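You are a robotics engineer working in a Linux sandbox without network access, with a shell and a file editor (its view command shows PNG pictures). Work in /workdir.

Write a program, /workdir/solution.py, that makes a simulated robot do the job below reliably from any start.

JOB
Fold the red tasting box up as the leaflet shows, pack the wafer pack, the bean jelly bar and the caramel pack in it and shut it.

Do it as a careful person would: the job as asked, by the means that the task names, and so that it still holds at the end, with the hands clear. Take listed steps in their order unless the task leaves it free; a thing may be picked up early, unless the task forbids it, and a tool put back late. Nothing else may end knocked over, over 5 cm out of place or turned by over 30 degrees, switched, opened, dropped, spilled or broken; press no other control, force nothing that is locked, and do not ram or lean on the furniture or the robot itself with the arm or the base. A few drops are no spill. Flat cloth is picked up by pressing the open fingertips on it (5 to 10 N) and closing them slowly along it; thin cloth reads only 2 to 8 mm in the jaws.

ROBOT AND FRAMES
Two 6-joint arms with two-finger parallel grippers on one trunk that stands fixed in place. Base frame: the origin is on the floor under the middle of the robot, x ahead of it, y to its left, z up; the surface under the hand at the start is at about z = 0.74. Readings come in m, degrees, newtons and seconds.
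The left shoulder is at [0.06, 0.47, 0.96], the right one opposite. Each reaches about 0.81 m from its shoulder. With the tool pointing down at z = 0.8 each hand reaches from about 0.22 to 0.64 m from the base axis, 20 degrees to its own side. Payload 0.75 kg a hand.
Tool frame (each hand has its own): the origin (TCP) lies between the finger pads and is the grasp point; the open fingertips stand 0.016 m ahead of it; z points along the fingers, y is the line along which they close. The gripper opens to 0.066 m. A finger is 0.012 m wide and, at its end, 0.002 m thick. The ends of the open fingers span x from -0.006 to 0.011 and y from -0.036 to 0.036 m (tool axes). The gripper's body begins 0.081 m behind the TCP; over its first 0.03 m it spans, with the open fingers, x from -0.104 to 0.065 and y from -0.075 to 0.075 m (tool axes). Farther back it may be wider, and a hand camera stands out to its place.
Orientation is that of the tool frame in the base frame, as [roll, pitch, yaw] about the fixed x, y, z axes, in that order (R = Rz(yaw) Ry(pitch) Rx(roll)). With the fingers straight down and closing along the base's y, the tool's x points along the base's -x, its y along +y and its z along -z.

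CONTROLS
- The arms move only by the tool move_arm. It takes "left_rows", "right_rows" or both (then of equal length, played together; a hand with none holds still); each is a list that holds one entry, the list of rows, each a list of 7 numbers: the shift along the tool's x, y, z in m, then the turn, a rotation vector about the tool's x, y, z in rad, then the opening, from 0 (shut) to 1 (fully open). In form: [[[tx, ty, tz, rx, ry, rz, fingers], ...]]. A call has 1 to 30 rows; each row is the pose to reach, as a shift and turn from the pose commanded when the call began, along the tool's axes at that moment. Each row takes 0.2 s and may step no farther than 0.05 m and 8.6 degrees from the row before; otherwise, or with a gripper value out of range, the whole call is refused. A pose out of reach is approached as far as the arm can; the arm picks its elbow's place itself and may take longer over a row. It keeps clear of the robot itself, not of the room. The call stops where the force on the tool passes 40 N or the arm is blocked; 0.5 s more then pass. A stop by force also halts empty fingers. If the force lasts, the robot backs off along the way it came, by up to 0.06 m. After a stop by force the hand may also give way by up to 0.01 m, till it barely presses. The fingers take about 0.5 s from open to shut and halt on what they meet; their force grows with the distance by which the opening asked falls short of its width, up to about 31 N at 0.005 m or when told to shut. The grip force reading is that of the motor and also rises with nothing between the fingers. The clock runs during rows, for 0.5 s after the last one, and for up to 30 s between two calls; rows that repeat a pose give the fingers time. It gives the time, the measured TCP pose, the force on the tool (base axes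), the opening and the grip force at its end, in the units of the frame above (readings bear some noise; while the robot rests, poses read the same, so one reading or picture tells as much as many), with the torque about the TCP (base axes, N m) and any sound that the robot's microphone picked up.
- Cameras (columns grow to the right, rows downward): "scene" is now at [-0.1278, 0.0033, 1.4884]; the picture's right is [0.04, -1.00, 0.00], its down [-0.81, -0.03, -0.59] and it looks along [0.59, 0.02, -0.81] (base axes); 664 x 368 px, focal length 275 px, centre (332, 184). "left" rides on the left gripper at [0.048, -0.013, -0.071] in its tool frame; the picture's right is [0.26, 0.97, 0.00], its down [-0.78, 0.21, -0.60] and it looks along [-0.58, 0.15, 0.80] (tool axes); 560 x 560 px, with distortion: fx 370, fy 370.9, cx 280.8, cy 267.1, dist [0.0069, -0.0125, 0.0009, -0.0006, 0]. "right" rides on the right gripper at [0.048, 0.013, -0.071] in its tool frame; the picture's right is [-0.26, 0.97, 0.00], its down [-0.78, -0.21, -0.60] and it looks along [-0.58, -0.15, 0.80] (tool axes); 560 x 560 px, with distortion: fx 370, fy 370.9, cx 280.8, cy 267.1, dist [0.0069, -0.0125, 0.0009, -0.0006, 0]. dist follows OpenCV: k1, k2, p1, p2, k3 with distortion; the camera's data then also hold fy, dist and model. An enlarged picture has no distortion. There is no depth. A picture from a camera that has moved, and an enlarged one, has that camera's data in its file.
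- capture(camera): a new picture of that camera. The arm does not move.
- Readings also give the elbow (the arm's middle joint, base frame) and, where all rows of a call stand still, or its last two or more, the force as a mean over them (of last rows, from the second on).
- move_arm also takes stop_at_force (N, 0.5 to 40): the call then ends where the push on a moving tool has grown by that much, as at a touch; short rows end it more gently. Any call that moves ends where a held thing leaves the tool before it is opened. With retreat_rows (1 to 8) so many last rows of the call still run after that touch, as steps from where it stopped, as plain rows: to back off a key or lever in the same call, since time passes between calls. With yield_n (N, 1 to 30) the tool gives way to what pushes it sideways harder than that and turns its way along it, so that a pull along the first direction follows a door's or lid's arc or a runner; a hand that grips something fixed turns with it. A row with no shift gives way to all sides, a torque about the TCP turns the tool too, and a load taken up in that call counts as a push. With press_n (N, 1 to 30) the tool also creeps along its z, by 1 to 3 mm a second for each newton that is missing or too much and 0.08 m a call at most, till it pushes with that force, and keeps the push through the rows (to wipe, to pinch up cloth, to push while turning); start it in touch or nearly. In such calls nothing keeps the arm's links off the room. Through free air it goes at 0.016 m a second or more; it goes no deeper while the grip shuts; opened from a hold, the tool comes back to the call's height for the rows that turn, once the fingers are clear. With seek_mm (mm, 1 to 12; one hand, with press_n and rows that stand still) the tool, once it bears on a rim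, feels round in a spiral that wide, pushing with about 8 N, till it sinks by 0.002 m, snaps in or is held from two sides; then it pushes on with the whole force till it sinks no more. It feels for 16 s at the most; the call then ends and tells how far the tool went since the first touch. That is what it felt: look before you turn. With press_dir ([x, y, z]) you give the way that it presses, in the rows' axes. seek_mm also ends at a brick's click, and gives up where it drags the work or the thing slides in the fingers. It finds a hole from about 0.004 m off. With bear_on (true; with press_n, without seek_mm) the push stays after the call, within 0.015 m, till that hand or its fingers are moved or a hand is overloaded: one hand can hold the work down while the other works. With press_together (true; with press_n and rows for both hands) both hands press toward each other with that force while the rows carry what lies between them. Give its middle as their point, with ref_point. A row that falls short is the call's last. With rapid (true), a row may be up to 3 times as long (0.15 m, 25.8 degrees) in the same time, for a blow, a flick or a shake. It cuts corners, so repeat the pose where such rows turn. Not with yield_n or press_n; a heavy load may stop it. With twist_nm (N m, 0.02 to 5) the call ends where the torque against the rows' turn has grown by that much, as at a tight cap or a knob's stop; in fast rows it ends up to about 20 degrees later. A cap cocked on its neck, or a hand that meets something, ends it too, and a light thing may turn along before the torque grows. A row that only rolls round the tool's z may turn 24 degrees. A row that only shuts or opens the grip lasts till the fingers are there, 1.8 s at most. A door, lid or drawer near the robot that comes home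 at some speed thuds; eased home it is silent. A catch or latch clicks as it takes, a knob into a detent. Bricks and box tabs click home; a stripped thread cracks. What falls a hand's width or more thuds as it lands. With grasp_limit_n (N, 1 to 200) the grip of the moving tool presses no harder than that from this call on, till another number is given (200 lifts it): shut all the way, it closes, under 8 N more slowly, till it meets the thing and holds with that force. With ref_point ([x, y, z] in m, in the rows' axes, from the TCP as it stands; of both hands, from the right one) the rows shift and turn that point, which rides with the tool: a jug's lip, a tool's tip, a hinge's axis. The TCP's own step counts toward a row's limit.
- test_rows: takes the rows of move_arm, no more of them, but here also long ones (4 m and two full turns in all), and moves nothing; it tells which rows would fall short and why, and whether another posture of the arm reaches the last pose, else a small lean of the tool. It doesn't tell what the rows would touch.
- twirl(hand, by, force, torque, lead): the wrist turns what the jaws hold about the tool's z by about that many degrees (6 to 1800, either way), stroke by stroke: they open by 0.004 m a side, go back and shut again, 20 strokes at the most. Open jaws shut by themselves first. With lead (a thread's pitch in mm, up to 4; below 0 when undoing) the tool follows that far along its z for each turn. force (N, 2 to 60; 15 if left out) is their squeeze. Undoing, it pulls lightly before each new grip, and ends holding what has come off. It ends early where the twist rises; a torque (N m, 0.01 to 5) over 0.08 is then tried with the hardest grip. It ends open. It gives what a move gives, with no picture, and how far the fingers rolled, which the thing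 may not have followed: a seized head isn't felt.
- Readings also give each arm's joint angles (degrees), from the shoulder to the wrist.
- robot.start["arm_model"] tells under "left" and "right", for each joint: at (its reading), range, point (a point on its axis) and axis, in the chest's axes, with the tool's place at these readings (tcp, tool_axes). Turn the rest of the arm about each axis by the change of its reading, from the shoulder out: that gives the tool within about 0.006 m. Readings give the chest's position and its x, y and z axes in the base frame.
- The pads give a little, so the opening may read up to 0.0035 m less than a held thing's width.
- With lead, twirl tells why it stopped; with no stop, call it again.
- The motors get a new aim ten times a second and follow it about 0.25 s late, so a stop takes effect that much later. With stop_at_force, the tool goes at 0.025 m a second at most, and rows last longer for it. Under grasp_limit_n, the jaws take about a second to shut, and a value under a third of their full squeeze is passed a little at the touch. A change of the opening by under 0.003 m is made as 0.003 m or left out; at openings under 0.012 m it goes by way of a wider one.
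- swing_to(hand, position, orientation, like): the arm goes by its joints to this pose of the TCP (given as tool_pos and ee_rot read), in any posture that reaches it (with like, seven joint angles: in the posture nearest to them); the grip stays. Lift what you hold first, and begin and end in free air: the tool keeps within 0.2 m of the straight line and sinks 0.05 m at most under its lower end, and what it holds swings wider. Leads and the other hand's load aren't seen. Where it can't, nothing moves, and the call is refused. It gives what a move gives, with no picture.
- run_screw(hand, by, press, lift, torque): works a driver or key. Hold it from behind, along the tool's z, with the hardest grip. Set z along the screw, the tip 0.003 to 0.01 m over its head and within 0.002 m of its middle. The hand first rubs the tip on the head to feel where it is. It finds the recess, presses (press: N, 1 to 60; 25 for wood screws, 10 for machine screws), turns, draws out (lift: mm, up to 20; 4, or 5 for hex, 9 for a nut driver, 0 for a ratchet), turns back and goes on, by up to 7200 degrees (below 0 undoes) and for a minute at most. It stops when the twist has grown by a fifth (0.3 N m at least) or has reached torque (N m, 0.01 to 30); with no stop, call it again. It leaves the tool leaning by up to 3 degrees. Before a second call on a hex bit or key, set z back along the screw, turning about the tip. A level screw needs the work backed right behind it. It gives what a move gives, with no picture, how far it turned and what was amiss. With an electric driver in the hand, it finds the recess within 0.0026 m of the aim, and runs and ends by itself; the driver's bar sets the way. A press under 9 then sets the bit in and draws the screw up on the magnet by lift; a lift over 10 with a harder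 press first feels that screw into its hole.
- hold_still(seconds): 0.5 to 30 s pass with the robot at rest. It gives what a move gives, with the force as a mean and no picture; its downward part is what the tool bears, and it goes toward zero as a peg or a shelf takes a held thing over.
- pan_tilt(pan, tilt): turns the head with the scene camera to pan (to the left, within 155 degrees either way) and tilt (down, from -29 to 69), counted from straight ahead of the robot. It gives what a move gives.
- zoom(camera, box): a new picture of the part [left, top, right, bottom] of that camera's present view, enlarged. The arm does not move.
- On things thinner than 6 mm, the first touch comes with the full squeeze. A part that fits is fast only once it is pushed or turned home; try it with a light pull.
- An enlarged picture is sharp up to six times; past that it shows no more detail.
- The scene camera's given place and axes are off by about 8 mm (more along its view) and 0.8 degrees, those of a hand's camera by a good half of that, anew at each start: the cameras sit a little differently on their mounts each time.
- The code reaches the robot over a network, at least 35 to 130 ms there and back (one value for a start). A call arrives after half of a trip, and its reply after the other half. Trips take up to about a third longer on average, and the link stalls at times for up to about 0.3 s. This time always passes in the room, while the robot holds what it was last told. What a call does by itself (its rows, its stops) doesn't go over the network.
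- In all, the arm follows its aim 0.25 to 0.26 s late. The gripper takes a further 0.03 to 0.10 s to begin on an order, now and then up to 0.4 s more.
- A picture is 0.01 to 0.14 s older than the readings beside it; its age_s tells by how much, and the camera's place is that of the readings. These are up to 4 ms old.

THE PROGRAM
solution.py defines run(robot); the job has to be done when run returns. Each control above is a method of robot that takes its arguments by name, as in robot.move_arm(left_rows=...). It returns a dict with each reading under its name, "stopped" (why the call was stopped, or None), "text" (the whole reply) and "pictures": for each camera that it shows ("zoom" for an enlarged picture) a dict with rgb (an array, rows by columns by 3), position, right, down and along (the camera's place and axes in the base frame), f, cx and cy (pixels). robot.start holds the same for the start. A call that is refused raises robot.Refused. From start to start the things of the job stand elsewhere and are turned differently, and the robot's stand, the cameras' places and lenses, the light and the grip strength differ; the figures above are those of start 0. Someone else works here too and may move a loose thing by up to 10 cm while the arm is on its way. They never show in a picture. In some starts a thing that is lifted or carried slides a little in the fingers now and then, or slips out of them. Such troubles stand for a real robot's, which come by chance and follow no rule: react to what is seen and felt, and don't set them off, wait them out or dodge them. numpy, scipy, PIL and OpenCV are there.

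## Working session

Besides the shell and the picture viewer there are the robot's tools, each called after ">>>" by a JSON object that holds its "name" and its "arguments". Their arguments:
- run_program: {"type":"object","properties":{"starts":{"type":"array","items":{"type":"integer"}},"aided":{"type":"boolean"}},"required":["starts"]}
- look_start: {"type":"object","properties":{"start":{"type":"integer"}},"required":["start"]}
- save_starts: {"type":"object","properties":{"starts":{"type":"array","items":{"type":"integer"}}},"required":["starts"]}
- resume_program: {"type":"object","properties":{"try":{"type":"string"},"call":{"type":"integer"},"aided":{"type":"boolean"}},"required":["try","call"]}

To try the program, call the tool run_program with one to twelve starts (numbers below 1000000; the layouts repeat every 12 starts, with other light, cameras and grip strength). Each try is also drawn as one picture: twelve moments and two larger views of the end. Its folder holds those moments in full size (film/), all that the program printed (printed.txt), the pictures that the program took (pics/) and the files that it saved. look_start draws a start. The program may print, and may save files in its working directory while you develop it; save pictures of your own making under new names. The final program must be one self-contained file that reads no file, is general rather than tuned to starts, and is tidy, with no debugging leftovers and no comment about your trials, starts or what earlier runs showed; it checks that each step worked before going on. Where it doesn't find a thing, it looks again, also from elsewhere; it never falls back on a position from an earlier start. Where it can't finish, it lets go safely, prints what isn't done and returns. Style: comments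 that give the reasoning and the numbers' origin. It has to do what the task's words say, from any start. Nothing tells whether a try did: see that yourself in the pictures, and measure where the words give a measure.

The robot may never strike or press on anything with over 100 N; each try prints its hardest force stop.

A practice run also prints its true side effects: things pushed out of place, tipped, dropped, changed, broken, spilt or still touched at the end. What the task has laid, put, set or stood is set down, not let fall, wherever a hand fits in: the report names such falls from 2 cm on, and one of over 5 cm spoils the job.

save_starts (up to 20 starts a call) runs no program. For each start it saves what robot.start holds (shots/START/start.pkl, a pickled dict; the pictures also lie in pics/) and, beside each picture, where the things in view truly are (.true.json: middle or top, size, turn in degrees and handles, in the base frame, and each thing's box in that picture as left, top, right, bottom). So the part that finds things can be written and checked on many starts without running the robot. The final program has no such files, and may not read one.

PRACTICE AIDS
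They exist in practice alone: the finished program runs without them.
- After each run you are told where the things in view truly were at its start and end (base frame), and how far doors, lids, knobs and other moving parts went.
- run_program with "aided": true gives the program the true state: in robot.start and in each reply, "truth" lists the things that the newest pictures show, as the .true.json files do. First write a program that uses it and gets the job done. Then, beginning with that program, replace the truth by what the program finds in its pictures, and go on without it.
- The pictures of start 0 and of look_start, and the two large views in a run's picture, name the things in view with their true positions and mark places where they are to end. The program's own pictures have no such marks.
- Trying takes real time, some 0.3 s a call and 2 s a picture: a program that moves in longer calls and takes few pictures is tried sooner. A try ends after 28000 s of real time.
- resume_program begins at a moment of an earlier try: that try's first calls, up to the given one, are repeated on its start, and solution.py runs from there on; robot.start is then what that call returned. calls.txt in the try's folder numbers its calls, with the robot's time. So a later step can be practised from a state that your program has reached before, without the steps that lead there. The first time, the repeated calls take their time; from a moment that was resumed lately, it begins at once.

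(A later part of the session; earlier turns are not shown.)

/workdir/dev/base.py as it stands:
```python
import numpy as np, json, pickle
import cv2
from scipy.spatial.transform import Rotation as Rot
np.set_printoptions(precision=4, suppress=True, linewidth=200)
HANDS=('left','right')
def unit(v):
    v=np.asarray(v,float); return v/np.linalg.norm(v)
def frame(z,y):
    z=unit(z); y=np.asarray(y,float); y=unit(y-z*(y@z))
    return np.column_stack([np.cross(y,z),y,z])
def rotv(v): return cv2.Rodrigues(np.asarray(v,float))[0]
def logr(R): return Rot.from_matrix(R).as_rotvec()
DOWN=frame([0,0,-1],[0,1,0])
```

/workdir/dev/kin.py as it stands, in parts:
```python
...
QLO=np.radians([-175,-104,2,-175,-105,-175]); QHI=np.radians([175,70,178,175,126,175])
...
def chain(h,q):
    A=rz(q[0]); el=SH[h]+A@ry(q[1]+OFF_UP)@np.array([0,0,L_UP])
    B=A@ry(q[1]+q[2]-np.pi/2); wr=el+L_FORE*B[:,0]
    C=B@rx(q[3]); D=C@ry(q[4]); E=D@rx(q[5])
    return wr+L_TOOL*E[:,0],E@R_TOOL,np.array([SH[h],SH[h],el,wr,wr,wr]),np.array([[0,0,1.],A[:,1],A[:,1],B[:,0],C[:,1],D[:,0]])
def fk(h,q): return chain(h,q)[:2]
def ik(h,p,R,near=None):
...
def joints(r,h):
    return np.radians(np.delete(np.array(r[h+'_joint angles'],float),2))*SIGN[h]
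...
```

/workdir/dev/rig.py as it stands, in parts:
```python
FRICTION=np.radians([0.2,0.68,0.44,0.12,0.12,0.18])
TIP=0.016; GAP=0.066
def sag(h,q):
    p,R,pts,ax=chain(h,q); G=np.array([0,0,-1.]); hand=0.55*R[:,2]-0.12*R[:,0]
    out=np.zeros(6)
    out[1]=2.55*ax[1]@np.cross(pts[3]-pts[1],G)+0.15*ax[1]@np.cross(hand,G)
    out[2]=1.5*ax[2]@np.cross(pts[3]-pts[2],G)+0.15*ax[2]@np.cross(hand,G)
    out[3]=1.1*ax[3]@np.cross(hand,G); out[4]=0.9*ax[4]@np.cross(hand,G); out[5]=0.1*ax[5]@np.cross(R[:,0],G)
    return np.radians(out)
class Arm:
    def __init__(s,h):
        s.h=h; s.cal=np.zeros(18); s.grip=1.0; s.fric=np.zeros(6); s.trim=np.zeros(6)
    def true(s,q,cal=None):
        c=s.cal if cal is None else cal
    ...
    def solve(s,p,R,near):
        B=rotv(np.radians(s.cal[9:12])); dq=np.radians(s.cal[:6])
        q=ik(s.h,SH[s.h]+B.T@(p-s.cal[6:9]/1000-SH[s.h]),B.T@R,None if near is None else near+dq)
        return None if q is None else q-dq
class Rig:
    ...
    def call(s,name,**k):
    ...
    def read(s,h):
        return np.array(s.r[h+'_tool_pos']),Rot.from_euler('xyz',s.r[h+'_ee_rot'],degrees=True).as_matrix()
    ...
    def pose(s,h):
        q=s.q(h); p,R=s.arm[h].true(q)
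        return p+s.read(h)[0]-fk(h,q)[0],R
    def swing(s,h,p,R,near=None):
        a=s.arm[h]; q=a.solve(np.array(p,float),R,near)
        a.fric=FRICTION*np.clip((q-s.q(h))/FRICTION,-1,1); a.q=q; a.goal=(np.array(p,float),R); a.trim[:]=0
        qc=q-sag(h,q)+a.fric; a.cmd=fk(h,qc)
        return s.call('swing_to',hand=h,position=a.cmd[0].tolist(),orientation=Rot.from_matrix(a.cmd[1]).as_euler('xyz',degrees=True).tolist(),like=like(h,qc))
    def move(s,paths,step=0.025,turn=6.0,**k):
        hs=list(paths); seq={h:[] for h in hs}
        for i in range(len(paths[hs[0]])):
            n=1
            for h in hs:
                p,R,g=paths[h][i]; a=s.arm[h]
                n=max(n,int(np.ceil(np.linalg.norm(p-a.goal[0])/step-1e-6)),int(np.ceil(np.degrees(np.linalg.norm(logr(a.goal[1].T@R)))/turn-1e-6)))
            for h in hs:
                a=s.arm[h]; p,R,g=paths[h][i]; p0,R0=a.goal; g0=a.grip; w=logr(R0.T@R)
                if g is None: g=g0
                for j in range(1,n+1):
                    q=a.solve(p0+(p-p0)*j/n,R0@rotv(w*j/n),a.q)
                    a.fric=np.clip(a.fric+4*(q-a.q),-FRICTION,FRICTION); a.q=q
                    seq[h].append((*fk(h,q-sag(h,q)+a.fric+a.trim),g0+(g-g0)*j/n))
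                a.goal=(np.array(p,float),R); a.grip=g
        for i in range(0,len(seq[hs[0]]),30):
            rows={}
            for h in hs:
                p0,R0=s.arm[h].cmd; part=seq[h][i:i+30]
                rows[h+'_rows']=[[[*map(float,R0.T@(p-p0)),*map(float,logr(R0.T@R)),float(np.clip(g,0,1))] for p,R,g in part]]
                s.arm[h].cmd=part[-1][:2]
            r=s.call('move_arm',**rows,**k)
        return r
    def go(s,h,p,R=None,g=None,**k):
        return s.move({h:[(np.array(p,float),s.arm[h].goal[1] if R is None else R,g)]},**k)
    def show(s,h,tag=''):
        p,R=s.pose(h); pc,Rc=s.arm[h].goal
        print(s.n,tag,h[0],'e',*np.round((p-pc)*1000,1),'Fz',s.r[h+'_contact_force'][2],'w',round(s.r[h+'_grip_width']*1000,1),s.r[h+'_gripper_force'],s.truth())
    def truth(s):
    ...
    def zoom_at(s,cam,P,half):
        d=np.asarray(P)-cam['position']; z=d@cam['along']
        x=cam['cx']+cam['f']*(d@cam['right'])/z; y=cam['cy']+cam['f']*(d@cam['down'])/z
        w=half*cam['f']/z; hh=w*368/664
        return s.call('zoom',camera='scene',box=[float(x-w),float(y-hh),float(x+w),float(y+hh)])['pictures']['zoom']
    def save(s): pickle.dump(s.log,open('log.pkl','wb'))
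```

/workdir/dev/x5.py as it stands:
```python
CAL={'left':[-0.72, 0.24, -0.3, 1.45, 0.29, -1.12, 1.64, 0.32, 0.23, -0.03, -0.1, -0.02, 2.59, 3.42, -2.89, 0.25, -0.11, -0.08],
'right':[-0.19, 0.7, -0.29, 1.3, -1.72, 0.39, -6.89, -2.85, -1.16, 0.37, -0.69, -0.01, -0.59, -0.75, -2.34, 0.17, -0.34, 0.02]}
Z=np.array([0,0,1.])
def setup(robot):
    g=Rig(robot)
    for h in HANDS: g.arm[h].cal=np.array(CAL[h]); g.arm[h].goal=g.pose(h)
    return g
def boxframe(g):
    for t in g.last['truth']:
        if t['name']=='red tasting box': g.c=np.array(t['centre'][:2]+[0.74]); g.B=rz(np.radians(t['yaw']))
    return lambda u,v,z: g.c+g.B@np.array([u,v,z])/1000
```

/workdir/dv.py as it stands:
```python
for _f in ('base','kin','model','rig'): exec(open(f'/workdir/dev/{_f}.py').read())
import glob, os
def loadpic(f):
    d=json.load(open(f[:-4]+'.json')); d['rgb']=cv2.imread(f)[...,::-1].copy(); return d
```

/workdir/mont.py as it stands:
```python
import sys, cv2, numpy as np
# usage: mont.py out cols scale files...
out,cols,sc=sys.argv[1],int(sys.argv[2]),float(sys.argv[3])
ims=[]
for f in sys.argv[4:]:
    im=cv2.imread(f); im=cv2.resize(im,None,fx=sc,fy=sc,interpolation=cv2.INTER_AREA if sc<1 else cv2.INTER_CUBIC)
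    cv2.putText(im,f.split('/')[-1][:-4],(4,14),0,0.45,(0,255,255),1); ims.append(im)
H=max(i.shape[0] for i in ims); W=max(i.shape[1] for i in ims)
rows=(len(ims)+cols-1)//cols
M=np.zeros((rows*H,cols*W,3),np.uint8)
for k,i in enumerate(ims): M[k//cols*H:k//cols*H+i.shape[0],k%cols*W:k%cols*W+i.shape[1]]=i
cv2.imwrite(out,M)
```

>>> {"name": "run_program", "arguments": {"starts": [5], "aided": true}}

```text
start 5: the program ran to its end; ended at 45 s after 37 calls; force stops 0; side effects: taster is still touched; picture: runs/006_start5/film.png
truly, at the start (base frame, m): red tasting box middle [0.399, 0.015, 0.741], turned -6.0 degrees; wafer pack middle [0.604, -0.246, 0.75], turned 32.0 degrees; red tasting box inside top [0.399, 0.017, 0.743], turned -6.0 degrees; bean jelly bar middle [0.367, -0.227, 0.75], turned -24.0 degrees; caramel pack middle [0.348, 0.454, 0.749], turned -6.0 degrees; red tasting box inner wall middle [0.383, -0.146, 0.741], turned to 0.0 degrees (shut 90.0, open 0.0); red tasting box wall top middle [0.385, -0.118, 0.741], turned to -0.0 degrees (shut 90.0, open 0.0); red tasting box front wall middle [0.388, -0.091, 0.741], turned to -0.0 degrees (shut 90.0, open 0.0); red tasting box left front ear middle [0.273, -0.08, 0.741], turned to -0.0 degrees (shut 90.0, open 0.0); red tasting box right front ear middle [0.504, -0.104, 0.741], turned to -0.0 degrees (shut 90.0, open 0.0); red tasting box left back ear middle [0.295, 0.132, 0.741], turned to 0.0 degrees (shut 90.0, open 0.0); red tasting box back wall middle [0.41, 0.121, 0.741], turned to -0.0 degrees (shut 90.0, open 0.0); red tasting box left lid wing middle [0.316, 0.235, 0.741], turned to 0.0 degrees (shut 90.0, open 0.0); red tasting box lid middle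 [0.421, 0.221, 0.741], turned to 0.0 degrees (shut 90.0, open 0.0); red tasting box left side middle [0.284, 0.027, 0.741], turned to 0.0 degrees (shut 90.0, open 0.0); red tasting box right side middle [0.515, 0.003, 0.741], turned to 0.0 degrees (shut 90.0, open 0.0)
truly, at the end (base frame, m): red tasting box middle [0.425, 0.019, 0.741], turned -5.0 degrees; wafer pack middle [0.604, -0.246, 0.75], turned 32.0 degrees; red tasting box inside top [0.425, 0.021, 0.743], turned -5.0 degrees; bean jelly bar middle [0.367, -0.227, 0.75], turned -24.0 degrees; caramel pack middle [0.348, 0.454, 0.749], turned -6.0 degrees; red tasting box back wall middle [0.435, 0.125, 0.742], turned to 0.1 degrees (shut 90.0, open 0.0); red tasting box right back ear middle [0.55, 0.113, 0.742], turned to 0.2 degrees (shut 90.0, open 0.0); red tasting box left side middle [0.309, 0.03, 0.742], turned to 0.1 degrees (shut 90.0, open 0.0); red tasting box left front ear middle [0.3, -0.077, 0.742], turned to 0.2 degrees (shut 90.0, open 0.0); red tasting box right side middle [0.541, 0.008, 0.742], turned to 0.1 degrees (shut 90.0, open 0.0); red tasting box left back ear middle [0.319, 0.135, 0.742], turned to 0.1 degrees (shut 90.0, open 0.0); red tasting box lid middle [0.444, 0.225, 0.742], turned to -0.1 degrees (shut 90.0, open 0.0); red tasting box front wall middle [0.415, -0.087, 0.742], turned to 0.2 degrees (shut 90.0, open 0.0); red tasting box right lid wing middle [0.55, 0.219, 0.742], turned to 0.0 degrees (shut 90.0, open 0.0); red tasting box wall top middle [0.413, -0.115, 0.742], turned to -0.0 degrees (shut 90.0, open 0.0); red tasting box right front ear middle [0.531, -0.099, 0.742], turned to 0.0 degrees (shut 90.0, open 0.0)
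truly, parts that move: red tasting box inner wall turns from 90 (shut) to 0 (open) degrees: 0 at the start, 0 to 0 on the way, -0 at the end; red tasting box wall top turns from 90 (shut) to 0 (open) degrees: -0 at the start, -0 to -0 on the way, -0 at the end; red tasting box front wall turns from 90 (shut) to 0 (open) degrees: -0 at the start, -0 to 0.2 on the way, 0.2 at the end; red tasting box left front ear turns from 90 (shut) to 0 (open) degrees: -0 at the start, -0 to 0.2 on the way, 0.2 at the end; red tasting box right front ear turns from 90 (shut) to 0 (open) degrees: -0 at the start, -0 to -0 on the way, 0 at the end; red tasting box left back ear turns from 90 (shut) to 0 (open) degrees: 0 at the start, 0 to 0.1 on the way, 0.1 at the end; red tasting box back wall turns from 90 (shut) to 0 (open) degrees: -0 at the start, -0 to 0.1 on the way, 0.1 at the end; red tasting box left lid wing turns from 90 (shut) to 0 (open) degrees: 0 at the start, 0 to 0.1 on the way, 0.1 at the end
5 down r e 0.8 -0.4 8.4 Fz 13.6 w 66.0 0.0 B399,15,0,-6,t0
6 shut r e -0.5 2.0 8.1 Fz 10.3 w 53.6 6.1 B400,17,1,-6,t0
7 tilt -1 r e -2.8 4.8 8.1 Fz 11.9 w 51.0 6.6 B402,18,0,-6,t0 N side=2
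8 tilt 1 r e -4.0 4.9 7.9 Fz 11.7 w 51.0 6.0 B403,18,0,-6,t0 N side=4
9 tilt 3 r e -3.7 5.2 8.2 Fz 11.4 w 50.9 6.0 B403,18,0,-6,t0 N side=6
10 tilt 6 r e -3.5 5.1 8.3 Fz 10.4 w 50.8 6.0 B403,18,0,-6,t0 N side=9
11 tilt 10 r e -3.7 5.2 8.1 Fz 10.8 w 50.7 5.5 B403,18,0,-6,t0 N side=13
12 tilt 20 r e 0.9 2.8 5.6 Fz 5.5 w 30.5 0.1 B400,17,0,-7,t0
13 open r e -5.4 6.5 11.2 Fz 7.8 w 65.0 0.0 B408,21,0,-6,t0
14 up r e 0.4 1.7 0.3 Fz -4.1 w 66.0 0.0 B408,20,1,-6,t0
16 down r e -0.3 0.1 8.5 Fz 14.4 w 66.0 0.0 B408,20,1,-6,t0
17 shut r e -1.0 2.4 8.3 Fz 11.7 w 53.2 4.1 B408,22,0,-6,t0
18 tilt -1 r e -3.1 5.8 8.2 Fz 10.5 w 49.1 9.1 B412,23,1,-7,t0 N side=2
19 tilt 1 r e -4.9 6.6 7.9 Fz 9.9 w 46.9 9.2 B414,23,0,-7,t0 N side=4
20 tilt 3 r e -5.7 7.0 7.9 Fz 12.5 w 46.6 10.5 B414,24,0,-7,t0 N side=6
21 tilt 6 r e -5.2 7.2 7.9 Fz 8.9 w 46.6 9.6 B414,24,0,-7,t0 N side=9
22 tilt 10 r e -5.3 7.1 8.3 Fz 8.0 w 46.6 9.7 B414,24,0,-7,t0 N side=13
23 tilt 20 r e 0.5 4.0 4.5 Fz 5.0 w 23.8 0.0 B411,23,0,-7,t0
24 open r e -6.7 11.4 11.4 Fz 6.4 w 64.8 0.0 B421,24,1,-6,t0
25 up r e 0.8 -0.5 -0.4 Fz -4.6 w 65.7 0.0 B422,24,0,-6,t0
27 hold l e 2.2 -3.3 13.4 Fz 15.6 w 66.0 0.1 B424,20,0,-5,t0
NOTE 29 right hand out of reach, approached as far as the arm can row 1 (row 1: the arm would meet the robot's body; short by 0.017 m and 1.0 degrees)
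29 down r e 8.1 -1.0 48.7 Fz 0.3 w 65.7 0.1 B425,20,0,-5,t0
30 -142 -2 r e 2.2 2.1 48.6 Fz 0.5 w 65.7 0.0 B425,19,0,-5,t0
31 -138 -2 r e -1.7 3.1 48.3 Fz 1.2 w 65.7 0.0 B425,19,0,-5,t0
32 -134 -2 r e -5.4 4.3 48.0 Fz 0.9 w 65.7 0.0 B425,19,0,-5,t0
33 -134 2 r e -4.5 0.0 47.4 Fz -5.5 w 65.7 0.1 B425,19,0,-5,t0
34 -134 8 r e -4.8 -1.7 46.9 Fz -6.2 w 65.7 0.1 B425,19,0,-5,t0
35 -130 16 r e -5.7 -3.2 45.5 Fz -4.6 w 65.7 0.1 B425,19,0,-5,t0
```

```bash
cd /workdir; cat > dev/e4.py <<'EOF'
def run(robot):
    g=setup(robot); cam=robot.start['pictures']['scene']; W=boxframe(g); U,V=g.B[:,0],g.B[:,1]
    g.swing('left',[0.33,0.45,1.0],DOWN)
    zl=unit(-Z+0.8*V+0.4*U); Rl=frame(zl,-U)
    g.swing('right',W(-30,165,60)-TIP*zl,Rl); g.go('right',W(-30,165,40)-TIP*zl,g=0); g.go('right',W(-30,165,-3)-TIP*zl,step=0.015); g.show('right','hold')
    g.zoom_at(cam,W(0,250,0),0.25)
    h='left'
    for e in (45,):
        W=boxframe(g); U,V=g.B[:,0],g.B[:,1]
        def S(v,z):
            zt=-V*np.cos(np.radians(e))-Z*np.sin(np.radians(e)); y=frame(zt,Z)[:,1]
            return W(30,v,z)+y*0.035-TIP*zt,frame(zt,y)
        g.swing(h,*S(335,40)); g.go(h,*S(334,-3),step=0.01); g.show(h,'down')
        for v,z in ((328,-3),(324,-3),(321,-3),(318,-3),(315,-3),(315,2),(315,8),(312,16),(300,25),(285,30),(270,30)):
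            g.go(h,*S(v,z),step=0.003); g.show(h,f'{v} {z}')
            if (v,z)in((315,-3),(315,8)): g.call('capture',camera=h); g.zoom_at(cam,W(0,300,0),0.15)
        g.zoom_at(cam,W(0,250,0),0.2)
        g.go(h,*S(340,60)); g.show(h,'away')
    g.save()
EOF
./mk x5.py e4.py
```

```text
(no output)
```

>>> {"name": "run_program", "arguments": {"starts": [5], "aided": true}}

```text
start 5: the program ran to its end; ended at 25 s after 24 calls; force stops 0; side effects: none; picture: runs/007_start5/film.png
truly, at the start (base frame, m): red tasting box middle [0.399, 0.015, 0.741], turned -6.0 degrees; wafer pack middle [0.604, -0.246, 0.75], turned 32.0 degrees; red tasting box inside top [0.399, 0.017, 0.743], turned -6.0 degrees; bean jelly bar middle [0.367, -0.227, 0.75], turned -24.0 degrees; caramel pack middle [0.348, 0.454, 0.749], turned -6.0 degrees; red tasting box inner wall middle [0.383, -0.146, 0.741], turned to 0.0 degrees (shut 90.0, open 0.0); red tasting box wall top middle [0.385, -0.118, 0.741], turned to -0.0 degrees (shut 90.0, open 0.0); red tasting box front wall middle [0.388, -0.091, 0.741], turned to -0.0 degrees (shut 90.0, open 0.0); red tasting box left front ear middle [0.273, -0.08, 0.741], turned to -0.0 degrees (shut 90.0, open 0.0); red tasting box right front ear middle [0.504, -0.104, 0.741], turned to -0.0 degrees (shut 90.0, open 0.0); red tasting box left back ear middle [0.295, 0.132, 0.741], turned to 0.0 degrees (shut 90.0, open 0.0); red tasting box back wall middle [0.41, 0.121, 0.741], turned to -0.0 degrees (shut 90.0, open 0.0); red tasting box left lid wing middle [0.316, 0.235, 0.741], turned to 0.0 degrees (shut 90.0, open 0.0); red tasting box lid middle [0.421, 0.221, 0.741], turned to 0.0 degrees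 (shut 90.0, open 0.0); red tasting box left side middle [0.284, 0.027, 0.741], turned to 0.0 degrees (shut 90.0, open 0.0); red tasting box right side middle [0.515, 0.003, 0.741], turned to 0.0 degrees (shut 90.0, open 0.0)
truly, at the end (base frame, m): red tasting box middle [0.397, 0.005, 0.742], turned -7.0 degrees; wafer pack middle [0.604, -0.246, 0.75], turned 32.0 degrees; red tasting box inside top [0.397, 0.007, 0.743], turned -7.0 degrees; bean jelly bar middle [0.367, -0.227, 0.75], turned -24.0 degrees; caramel pack middle [0.348, 0.454, 0.749], turned -6.0 degrees; red tasting box lid middle [0.421, 0.211, 0.742], turned to 0.0 degrees (shut 90.0, open 0.0); red tasting box back wall middle [0.409, 0.111, 0.741], turned to -0.0 degrees (shut 90.0, open 0.0); red tasting box left lid wing middle [0.316, 0.226, 0.742], turned to 0.0 degrees (shut 90.0, open 0.0); red tasting box left back ear middle [0.294, 0.123, 0.741], turned to 0.0 degrees (shut 90.0, open 0.0); red tasting box lid flap middle [0.432, 0.307, 0.742], turned to -0.0 degrees (shut 90.0, open 0.0); red tasting box right lid wing middle [0.526, 0.202, 0.742], turned to 0.0 degrees (shut 90.0, open 0.0); red tasting box right back ear middle [0.525, 0.097, 0.742], turned to 0.0 degrees (shut 90.0, open 0.0); red tasting box left side middle [0.282, 0.018, 0.742], turned to -0.0 degrees (shut 90.0, open 0.0); red tasting box right side middle [0.513, -0.008, 0.742], turned to -0.0 degrees (shut 90.0, open 0.0); red tasting box front wall middle [0.385, -0.101, 0.742], turned to -0.0 degrees (shut 90.0, open 0.0); red tasting box left front ear middle [0.27, -0.089, 0.742], turned to 0.0 degrees (shut 90.0, open 0.0)
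truly, parts that move: red tasting box inner wall turns from 90 (shut) to 0 (open) degrees: 0 at the start, 0 to 0 on the way, 0 at the end; red tasting box wall top turns from 90 (shut) to 0 (open) degrees: -0 at the start, -0 to -0 on the way, -0 at the end; red tasting box front wall turns from 90 (shut) to 0 (open) degrees: -0 at the start, -0 to -0 on the way, -0 at the end; red tasting box left front ear turns from 90 (shut) to 0 (open) degrees: -0 at the start, -0 to -0 on the way, 0 at the end; red tasting box right front ear turns from 90 (shut) to 0 (open) degrees: -0 at the start, -0 to -0 on the way, -0 at the end; red tasting box left back ear turns from 90 (shut) to 0 (open) degrees: 0 at the start, 0 to 0 on the way, 0 at the end; red tasting box back wall turns from 90 (shut) to 0 (open) degrees: -0 at the start, -0 to -0 on the way, -0 at the end; red tasting box left lid wing turns from 90 (shut) to 0 (open) degrees: 0 at the start, 0 to 0 on the way, 0 at the end
NOTE 4 right hand out of reach, approached as far as the arm can row 3 (row 3: joint 2 at its end (1 is at the shoulder); short by 0.015 m and 0.0 degrees)
4 hold r e -2.8 3.4 23.8 Fz 3.6 w 0.0 25.7 B399,15,0,-6,t0
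7 down l e -0.8 -0.5 3.9 Fz 11.5 w 65.5 0.1 B399,15,0,-6,t0
8 328 -3 l e 0.4 5.2 4.2 Fz 10.5 w 65.5 0.0 B399,15,0,-6,t0
9 324 -3 l e 1.2 9.0 4.1 Fz 9.1 w 65.3 0.2 B399,15,0,-6,t0
10 321 -3 l e 2.1 11.5 3.8 Fz 7.7 w 65.5 0.1 B399,15,0,-6,t0
11 318 -3 l e 3.8 13.0 3.9 Fz 6.8 w 65.6 0.0 B399,15,0,-6,t0
12 315 -3 l e 4.8 14.8 3.9 Fz 0.5 w 65.7 0.1 B399,15,0,-6,t0
15 315 2 l e -1.6 -0.5 -0.9 Fz -6.5 w 66.0 0.2 B397,5,1,-7,t0
16 315 8 l e -1.9 -0.3 -0.1 Fz -6.7 w 66.0 0.1 B397,5,1,-7,t0
19 312 16 l e -2.6 0.8 -1.0 Fz -6.4 w 66.0 0.0 B397,5,1,-7,t0
20 300 25 l e -1.6 1.0 -0.9 Fz -6.3 w 66.0 0.1 B397,5,1,-7,t0
21 285 30 l e -3.0 2.2 -2.1 Fz -5.9 w 66.0 0.1 B397,5,1,-7,t0
22 270 30 l e -2.3 1.6 -0.2 Fz -2.7 w 66.0 0.0 B397,5,1,-7,t0
24 away l e -1.2 -0.1 -0.2 Fz -5.4 w 66.0 0.1 B397,5,1,-7,t0
```

```bash
cd /workdir; python3 - <<'EOF'
s=open('dev/rig.py').read()
s=s.replace("""        return None if q is None else q-dq""","""        if q is None or np.any(q-dq<QLO) or np.any(q-dq>QHI): raise ValueError(f'{s.h} cannot reach {p} {None if q is None else np.degrees(q)}')
        return q-dq""")
open('dev/rig.py','w').write(s)
EOF
cat > dev/e4.py <<'EOF'
def run(robot):
    g=setup(robot); cam=robot.start['pictures']['scene']; W=boxframe(g); U,V=g.B[:,0],g.B[:,1]
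    g.swing('left',[0.33,0.45,1.0],DOWN)
    zl=unit(-Z+0.9*V+0.5*U); Rl=frame(zl,-U)
    g.swing('right',W(-30,140,60)-TIP*zl,Rl); g.go('right',W(-30,140,40)-TIP*zl,g=0); g.go('right',W(-30,140,-3)-TIP*zl,step=0.015); g.show('right','hold')
    g.zoom_at(cam,W(0,250,0),0.25)
    h='left'
    for e in (45,):
        W=boxframe(g); U,V=g.B[:,0],g.B[:,1]
        def S(v,z):
            zt=-V*np.cos(np.radians(e))-Z*np.sin(np.radians(e)); y=frame(zt,Z)[:,1]
            return W(0,v,z)+y*0.035-TIP*zt,frame(zt,y)
        g.swing(h,*S(335,40)); g.go(h,*S(334,0.5),step=0.01); g.show(h,'down')
        for v,z in ((328,.5),(324,.5),(321,.5),(318,.5),(315,.5),(315,3),(315,8),(312,16),(300,25),(285,30),(270,30)):
            g.go(h,*S(v,z),step=0.003); g.show(h,f'{v} {z}')
            if (v,z)in((315,.5),(315,8)): g.call('capture',camera=h); g.zoom_at(cam,W(0,300,0),0.15)
        g.zoom_at(cam,W(0,250,0),0.2)
        g.go(h,*S(340,60)); g.show(h,'away')
    g.save()
EOF
./mk x5.py e4.py
```

```text
(no output)
```

>>> {"name": "run_program", "arguments": {"starts": [5], "aided": true}}

```text
start 5: the program ran to its end; ended at 25 s after 24 calls; force stops 0; side effects: taster lid is still touched; picture: runs/008_start5/film.png
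truly, at the start (base frame, m): red tasting box middle [0.399, 0.015, 0.741], turned -6.0 degrees; wafer pack middle [0.604, -0.246, 0.75], turned 32.0 degrees; red tasting box inside top [0.399, 0.017, 0.743], turned -6.0 degrees; bean jelly bar middle [0.367, -0.227, 0.75], turned -24.0 degrees; caramel pack middle [0.348, 0.454, 0.749], turned -6.0 degrees; red tasting box inner wall middle [0.383, -0.146, 0.741], turned to 0.0 degrees (shut 90.0, open 0.0); red tasting box wall top middle [0.385, -0.118, 0.741], turned to -0.0 degrees (shut 90.0, open 0.0); red tasting box front wall middle [0.388, -0.091, 0.741], turned to -0.0 degrees (shut 90.0, open 0.0); red tasting box left front ear middle [0.273, -0.08, 0.741], turned to -0.0 degrees (shut 90.0, open 0.0); red tasting box right front ear middle [0.504, -0.104, 0.741], turned to -0.0 degrees (shut 90.0, open 0.0); red tasting box left back ear middle [0.295, 0.132, 0.741], turned to 0.0 degrees (shut 90.0, open 0.0); red tasting box back wall middle [0.41, 0.121, 0.741], turned to -0.0 degrees (shut 90.0, open 0.0); red tasting box left lid wing middle [0.316, 0.235, 0.741], turned to 0.0 degrees (shut 90.0, open 0.0); red tasting box lid middle [0.421, 0.221, 0.741], turned to 0.0 degrees (shut 90.0, open 0.0); red tasting box left side middle [0.284, 0.027, 0.741], turned to 0.0 degrees (shut 90.0, open 0.0); red tasting box right side middle [0.515, 0.003, 0.741], turned to 0.0 degrees (shut 90.0, open 0.0)
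truly, at the end (base frame, m): red tasting box middle [0.395, 0.009, 0.742], turned -7.0 degrees; wafer pack middle [0.604, -0.246, 0.75], turned 32.0 degrees; red tasting box inside top [0.396, 0.011, 0.743], turned -7.0 degrees; bean jelly bar middle [0.367, -0.227, 0.75], turned -24.0 degrees; caramel pack middle [0.348, 0.454, 0.749], turned -6.0 degrees; red tasting box back wall middle [0.409, 0.115, 0.741], turned to -0.0 degrees (shut 90.0, open 0.0); red tasting box lid middle [0.422, 0.215, 0.741], turned to 0.0 degrees (shut 90.0, open 0.0); red tasting box left back ear middle [0.294, 0.129, 0.742], turned to 0.0 degrees (shut 90.0, open 0.0); red tasting box lid flap middle [0.434, 0.311, 0.742], turned to 0.0 degrees (shut 90.0, open 0.0); red tasting box left lid wing middle [0.317, 0.231, 0.742], turned to 0.1 degrees (shut 90.0, open 0.0); red tasting box right back ear middle [0.524, 0.1, 0.742], turned to -0.0 degrees (shut 90.0, open 0.0); red tasting box right lid wing middle [0.527, 0.205, 0.742], turned to 0.1 degrees (shut 90.0, open 0.0); red tasting box left side middle [0.28, 0.024, 0.742], turned to 0.0 degrees (shut 90.0, open 0.0); red tasting box right side middle [0.511, -0.005, 0.742], turned to 0.0 degrees (shut 90.0, open 0.0); red tasting box front wall middle [0.382, -0.096, 0.742], turned to 0.0 degrees (shut 90.0, open 0.0); red tasting box left front ear middle [0.267, -0.083, 0.742], turned to 0.0 degrees (shut 90.0, open 0.0)
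truly, parts that move: red tasting box inner wall turns from 90 (shut) to 0 (open) degrees: 0 at the start, 0 to 0 on the way, 0 at the end; red tasting box wall top turns from 90 (shut) to 0 (open) degrees: -0 at the start, -0 to -0 on the way, -0 at the end; red tasting box front wall turns from 90 (shut) to 0 (open) degrees: -0 at the start, -0 to -0 on the way, 0 at the end; red tasting box left front ear turns from 90 (shut) to 0 (open) degrees: -0 at the start, -0 to -0 on the way, 0 at the end; red tasting box right front ear turns from 90 (shut) to 0 (open) degrees: -0 at the start, -0 to -0 on the way, -0 at the end; red tasting box left back ear turns from 90 (shut) to 0 (open) degrees: 0 at the start, 0 to 0 on the way, 0 at the end; red tasting box back wall turns from 90 (shut) to 0 (open) degrees: -0 at the start, -0.1 to -0 on the way, -0 at the end; red tasting box left lid wing turns from 90 (shut) to 0 (open) degrees: 0 at the start, 0 to 0.1 on the way, 0.1 at the end
4 hold r e -1.3 5.9 12.7 Fz 8.8 w 0.0 25.7 B399,15,1,-6,t0
7 down l e -0.6 0.0 0.5 Fz 5.5 w 65.9 0.1 B399,15,1,-6,t0
8 328 0.5 l e 1.2 5.9 0.5 Fz 4.4 w 65.7 0.0 B399,15,1,-6,t0
9 324 0.5 l e 2.0 8.9 0.4 Fz 3.6 w 65.7 0.1 B399,15,1,-6,t0
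10 321 0.5 l e 0.2 2.4 0.6 Fz 0.5 w 66.0 0.1 B398,14,1,-6,t0
11 318 0.5 l e 1.3 4.4 0.6 Fz 1.1 w 66.0 0.1 B398,13,1,-7,t0
12 315 0.5 l e 1.6 4.6 0.4 Fz 1.0 w 66.0 0.1 B396,10,1,-7,t0
15 315 3 l e -0.9 4.4 -1.7 Fz -7.0 w 66.0 0.0 B396,10,1,-7,t0
16 315 8 l e -1.9 0.5 -0.4 Fz -7.1 w 66.0 0.1 B395,9,1,-7,t0
19 312 16 l e -1.6 1.2 -0.1 Fz -6.8 w 66.0 0.0 B395,9,1,-7,t0
20 300 25 l e -2.2 0.9 -1.2 Fz -6.3 w 66.0 0.1 B395,9,1,-7,t0
21 285 30 l e -2.7 1.3 -1.3 Fz -5.8 w 66.0 0.1 B395,9,1,-7,t0
22 270 30 l e -1.8 1.3 -0.1 Fz -2.2 w 66.0 0.0 B395,9,1,-7,t0
24 away l e -1.4 0.0 -0.7 Fz -5.8 w 66.0 0.1 B395,9,1,-7,t0
```

```bash
cd /workdir; P=runs/008_start5/pics; python3 mont.py pics/m.png 2 1 $(ls $P/*png | tail -n +5 | head -2)
```

```text
(no output)
```

View /workdir/pics/m.png

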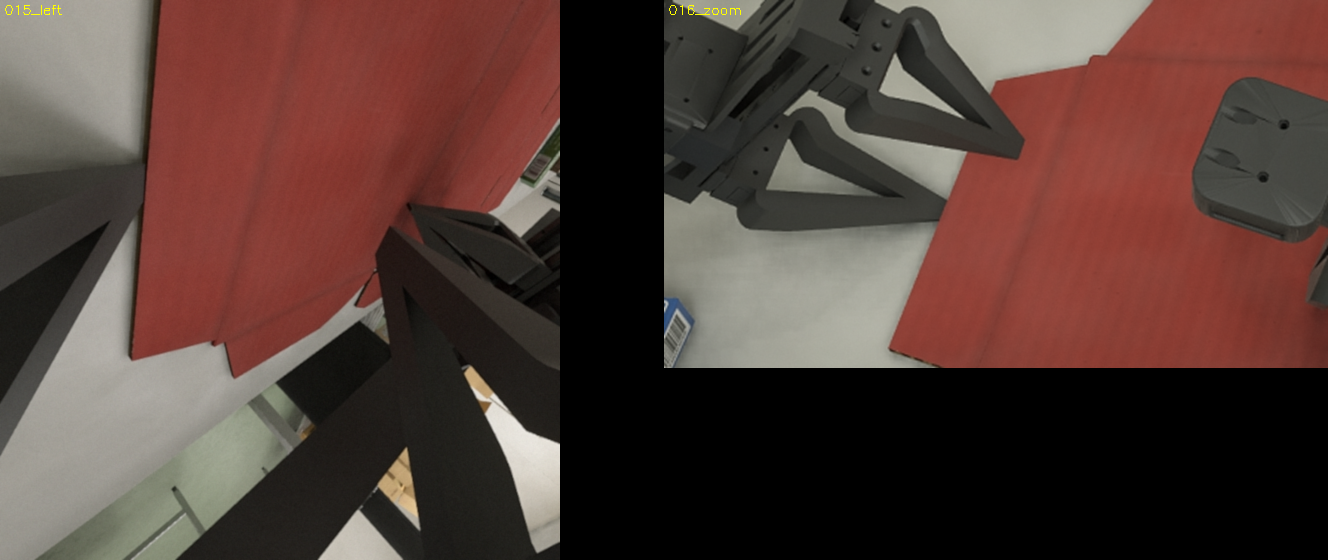

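```bash
cd /workdir
cat > dev/e5.py <<'EOF'
def run(robot):
    g=setup(robot); cam=robot.start['pictures']['scene']; W=boxframe(g); U,V=g.B[:,0],g.B[:,1]
    g.swing('right',[0.33,-0.4,1.0],DOWN)
    h='left'; R=frame(-Z,V)
    g.swing(h,W(0,220,80),R); g.zoom_at(cam,g.c,0.31)
    g.go(h,W(0,220,3+16-10),R,step=0.01); g.show(h,'both down')
    for w in (60,54,48): g.go(h,W(0,220,3+16-10),R,w/66,grasp_limit_n=200); g.show(h,f'w{w}')
    g.go(h,W(0,220,60),R); g.go(h,W(0,220,60),R,1)
    for sq,press,d in ((5,-14,14),(9,-14,14)):
        W=boxframe(g); n=g.B[:,1]
        def P(phi,w,dz):
            a=np.radians(phi); y=n*np.cos(a)+Z*np.sin(a); z=n*np.sin(a)-Z*np.cos(a)
            return W(0,283.6-d,3+dz)+y*w/2000-TIP*z,frame(z,y)
        g.go(h,*P(-2.5,62,15),62/66)
        g.go(h,*P(-2.5,62,press),step=0.005); g.show(h,'down')
        g.move({h:[(*P(-2.5,55,press),0)]*3},grasp_limit_n=sq); g.show(h,'shut')
        for phi in (0,4,8,12,15,18,21,24,28,32,36,40):
            w=g.r[h+'_grip_width']*1000
            g.go(h,*P(phi,w,press),turn=2); g.show(h,f'{phi}')
            if phi in(8,15): g.call('capture',camera=h)
            if w<32: break
        g.move({h:[(*P(phi,w,30),None),(*P(0,w,30),1)]}); g.show(h,'up')
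    g.save()
EOF
./mk x5.py e5.py
```

```text
(no output)
```

>>> {"name": "run_program", "arguments": {"starts": [5], "aided": true}}

```text
start 5: the program ran to its end; ended at 28 s after 21 calls; force stops 1, the hardest at 40 N; side effects: none; picture: runs/009_start5/film.png
truly, at the start (base frame, m): red tasting box middle [0.399, 0.015, 0.741], turned -6.0 degrees; wafer pack middle [0.604, -0.246, 0.75], turned 32.0 degrees; red tasting box inside top [0.399, 0.017, 0.743], turned -6.0 degrees; bean jelly bar middle [0.367, -0.227, 0.75], turned -24.0 degrees; caramel pack middle [0.348, 0.454, 0.749], turned -6.0 degrees; red tasting box inner wall middle [0.383, -0.146, 0.741], turned to 0.0 degrees (shut 90.0, open 0.0); red tasting box wall top middle [0.385, -0.118, 0.741], turned to -0.0 degrees (shut 90.0, open 0.0); red tasting box front wall middle [0.388, -0.091, 0.741], turned to -0.0 degrees (shut 90.0, open 0.0); red tasting box left front ear middle [0.273, -0.08, 0.741], turned to -0.0 degrees (shut 90.0, open 0.0); red tasting box right front ear middle [0.504, -0.104, 0.741], turned to -0.0 degrees (shut 90.0, open 0.0); red tasting box left back ear middle [0.295, 0.132, 0.741], turned to 0.0 degrees (shut 90.0, open 0.0); red tasting box back wall middle [0.41, 0.121, 0.741], turned to -0.0 degrees (shut 90.0, open 0.0); red tasting box left lid wing middle [0.316, 0.235, 0.741], turned to 0.0 degrees (shut 90.0, open 0.0); red tasting box lid middle [0.421, 0.221, 0.741], turned to 0.0 degrees (shut 90.0, open 0.0); red tasting box left side middle [0.284, 0.027, 0.741], turned to 0.0 degrees (shut 90.0, open 0.0); red tasting box right side middle [0.515, 0.003, 0.741], turned to 0.0 degrees (shut 90.0, open 0.0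)
truly, at the end (base frame, m): red tasting box middle [0.401, 0.003, 0.742], turned -6.0 degrees; wafer pack middle [0.604, -0.246, 0.75], turned 32.0 degrees; red tasting box inside top [0.401, 0.005, 0.743], turned -6.0 degrees; bean jelly bar middle [0.367, -0.227, 0.75], turned -24.0 degrees; caramel pack middle [0.348, 0.454, 0.749], turned -6.0 degrees; red tasting box lid flap middle [0.433, 0.305, 0.742], turned to 0.1 degrees (shut 90.0, open 0.0); red tasting box lid middle [0.423, 0.209, 0.741], turned to 0.0 degrees (shut 90.0, open 0.0); red tasting box left lid wing middle [0.318, 0.224, 0.742], turned to 0.1 degrees (shut 90.0, open 0.0); red tasting box right lid wing middle [0.529, 0.201, 0.742], turned to 0.1 degrees (shut 90.0, open 0.0); red tasting box back wall middle [0.412, 0.109, 0.742], turned to -0.0 degrees (shut 90.0, open 0.0); red tasting box left back ear middle [0.297, 0.121, 0.742], turned to 0.0 degrees (shut 90.0, open 0.0); red tasting box right back ear middle [0.528, 0.096, 0.742], turned to 0.0 degrees (shut 90.0, open 0.0); short divider middle [0.343, -0.47, 0.762], turned -90.0 degrees; short divider middle [0.307, -0.47, 0.762], turned -90.0 degrees; short divider middle [0.379, -0.47, 0.762], turned -90.0 degrees; short divider stand middle [0.343, -0.47, 0.748], turned -90.0 degrees
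truly, parts that move: red tasting box inner wall turns from 90 (shut) to 0 (open) degrees: 0 at the start, 0 to 0 on the way, 0 at the end; red tasting box wall top turns from 90 (shut) to 0 (open) degrees: -0 at the start, -0 to -0 on the way, -0 at the end; red tasting box front wall turns from 90 (shut) to 0 (open) degrees: -0 at the start, -0 to -0 on the way, -0 at the end; red tasting box left front ear turns from 90 (shut) to 0 (open) degrees: -0 at the start, -0 to -0 on the way, -0 at the end; red tasting box right front ear turns from 90 (shut) to 0 (open) degrees: -0 at the start, -0 to -0 on the way, -0 at the end; red tasting box left back ear turns from 90 (shut) to 0 (open) degrees: 0 at the start, 0 to 0 on the way, 0 at the end; red tasting box back wall turns from 90 (shut) to 0 (open) degrees: -0 at the start, -0.1 to -0 on the way, -0 at the end; red tasting box left lid wing turns from 90 (shut) to 0 (open) degrees: 0 at the start, 0 to 0.1 on the way, 0.1 at the end
4 both down l e 0.4 -0.1 9.9 Fz 24.7 w 66.0 0.0 B400,14,1,-6,t0
5 w60 l e 1.1 0.7 10.1 Fz 24.3 w 61.6 5.5 B401,13,1,-6,t0
6 w54 l e 2.4 1.3 10.1 Fz 22.7 w 54.5 2.6 B401,12,1,-6,t0
7 w48 l e 3.2 2.4 10.1 Fz 23.0 w 49.2 2.4 B401,11,1,-6,t0
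STOPPED 11 stopped in row 6 (left hand): the force on the tool passed its limit at 40 N (the readings are from after the stop); the commanded pose is now the measured one
11 down l e -3.2 0.6 14.1 Fz 3.1 w 63.0 0.4 B402,11,1,-6,t0
12 shut l e -2.2 -0.9 15.9 Fz 2.5 w 47.1 0.1 B401,7,0,-6,t0
13 0 l e -2.0 -1.7 16.8 Fz 2.4 w 26.1 0.1 B401,3,1,-6,t0
14 4 l e -1.7 -1.4 17.4 Fz 2.8 w 11.1 0.1 B401,3,1,-6,t0
15 up l e -0.2 0.4 17.9 Fz -3.9 w 66.0 0.1 B401,3,1,-6,t0
17 down l e -0.4 0.1 18.1 Fz 4.6 w 63.0 0.1 B401,3,1,-6,t0
18 shut l e -1.2 -0.9 17.2 Fz 2.4 w 36.9 0.1 B401,3,1,-6,t0
19 0 l e -0.9 -0.1 17.2 Fz 3.1 w 21.8 0.0 B401,3,1,-6,t0
20 4 l e -1.1 -0.1 17.2 Fz 3.1 w 3.1 0.1 B401,3,1,-6,t0
21 up l e -0.9 -1.1 17.4 Fz -4.9 w 66.0 0.0 B401,3,1,-6,t0
```

```bash
cd /workdir; cat > lag3.py <<'EOF'
exec(open('dv.py').read())
np.set_printoptions(precision=2)
T=[];L=[]
for run in ('005','006','007','008','009'):
    log=pickle.load(open(f'runs/{run}_start5/log.pkl','rb'))
    for n,name,cmd,r in log:
        if r.get('stopped') or any('reach' in k for k in r): break
        if name!='move_arm': continue
        for h in HANDS:
            if h+'_tool_pos:' not in r['text']: continue
            q=joints(r,h); qc=ik(h,*cmd[h][0],q); p,R,pts,ax=chain(h,q)
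            F=np.array(r[h+'_contact_force']); M=np.array(r[h+'_moment'])
            T.append([ax[j]@(np.cross(p-pts[j],F)+M) for j in range(6)]); L.append(np.degrees(q-qc-sag(h,q)))
T=np.array(T);L=np.array(L); print(len(T))
for j in range(6):
    A=np.c_[L,np.ones(len(L))]; x=np.linalg.lstsq(A,T[:,j],rcond=None)[0]
    print(j,(x[:6]*57.3).round(0),x[6].round(2),'rms',np.std(A@x-T[:,j]).round(2),np.std(T[:,j]).round(2),'lag sd',L[:,j].std().round(2))
EOF
python3 lag3.py
```

```text
130
0 [ 58.  -0. -26.  18. -12.  55.] 0.02 rms 0.34 0.73 lag sd 0.4
1 [-45. 125. 149. 102. -63.  73.] -0.0 rms 0.84 2.19 lag sd 0.86
2 [-20. -24. 261.  61.  43.  46.] -0.29 rms 1.04 1.65 lag sd 0.25
3 [ 4.  0. 15. 33.  8. 21.] -0.03 rms 0.14 0.21 lag sd 0.24
4 [-24. -70. 137.  31.  60.  47.] -0.17 rms 0.64 1.57 lag sd 0.32
5 [ 4. -2.  0.  7. -7. 11.] -0.01 rms 0.06 0.1 lag sd 0.44
```

```bash
cd /workdir
python3 - <<'EOF'
s=open('dev/rig.py').read()
s=s.replace("TIP=0.016;","STIFF=np.array([60,265,227,15,37,10.])\nTIP=0.016;")
s=s.replace("s.trim=np.zeros(6)\n    def true","s.trim=np.zeros(6); s.force=np.zeros(3)\n    def true")
s=s.replace("p,R,g=paths[h][i]; a=s.arm[h]\n","p,R,g=paths[h][i][:3]; a=s.arm[h]\n")
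s=s.replace("a=s.arm[h]; p,R,g=paths[h][i];","a=s.arm[h]; p,R,g=paths[h][i][:3]; F0=a.force; F=np.array(paths[h][i][3],float) if len(paths[h][i])>3 else F0;")
s=s.replace("""                    seq[h].append((*fk(h,q-sag(h,q)+a.fric+a.trim),g0+(g-g0)*j/n))""",
"""                    pp,RR,pts,ax=chain(h,q); push=np.cross(ax,pp+TIP*RR[:,2]-pts)@(F0+(F-F0)*j/n)/STIFF
                    a.fric=np.clip(a.fric+2*(push-a.push),-FRICTION,FRICTION); a.push=push
                    seq[h].append((*fk(h,q-sag(h,q)+a.fric+a.trim+push),g0+(g-g0)*j/n))""")
s=s.replace("a.goal=(np.array(p,float),R); a.grip=g","a.goal=(np.array(p,float),R); a.grip=g; a.force=F")
s=s.replace("s.force=np.zeros(3)\n","s.force=np.zeros(3); s.push=np.zeros(6)\n")
s=s.replace("""            r=s.call('move_arm',**rows,**k)
""","""            r=s.call('move_arm',**rows,**k)
            if r['stopped']:
                for h in hs:
                    a=s.arm[h]; a.cmd=s.read(h); a.q=s.q(h); a.goal=s.pose(h); a.force=np.zeros(3); a.push=np.zeros(6); a.fric=np.zeros(6)
                break
""")
s=s.replace("""    def go(s,h,p,R=None,g=None,**k):
        return s.move({h:[(np.array(p,float),s.arm[h].goal[1] if R is None else R,g)]},**k)""","""    def go(s,h,p,R=None,g=None,F=None,**k):
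        return s.move({h:[(np.array(p,float),s.arm[h].goal[1] if R is None else R,g,s.arm[h].force if F is None else F)]},**k)""")
s=s.replace("'Fz',s.r[h+'_contact_force'][2]","'F',*np.round(s.r[h+'_contact_force']).astype(int)")
open('dev/rig.py','w').write(s)
EOF
cat > dev/e5.py <<'EOF'
def run(robot):
    g=setup(robot); cam=robot.start['pictures']['scene']; W=boxframe(g); U,V=g.B[:,0],g.B[:,1]
    g.swing('right',[0.33,-0.4,1.0],DOWN)
    h='left'; R=frame(-Z,V)
    g.swing(h,W(0,220,80),R); g.zoom_at(cam,g.c,0.31)
    for sq,press,d in ((5,14,14),(9,20,14)):
        W=boxframe(g); n=g.B[:,1]
        def P(phi,w,dz=0):
            a=np.radians(phi); y=n*np.cos(a)+Z*np.sin(a); z=n*np.sin(a)-Z*np.cos(a)
            return W(0,283.6-d,3+dz)+y*w/2000-TIP*z,frame(z,y)
        g.go(h,*P(-2.5,62,15),62/66)
        g.move({h:[(*P(-2.5,62),None,[0,0,0]),(*P(-2.5,62),None,-Z*press/2),(*P(-2.5,62),None,-Z*press)]},step=0.005); g.show(h,'down')
        g.move({h:[(*P(-2.5,55),0)]*3},grasp_limit_n=sq); g.show(h,'shut')
        for phi in (0,4,8,12,15,18,21,24,28,32,36,40):
            w=g.r[h+'_grip_width']*1000
            g.go(h,*P(phi,w),turn=2); g.show(h,f'{phi}')
            if phi in(8,15): g.call('capture',camera=h)
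            if w<32: break
        g.move({h:[(*P(phi,w,0),None,[0,0,0]),(*P(phi,w,30),None),(*P(0,w,30),1)]}); g.show(h,'up')
    g.save()
EOF
./mk x5.py e5.py
```

```text
(no output)
```

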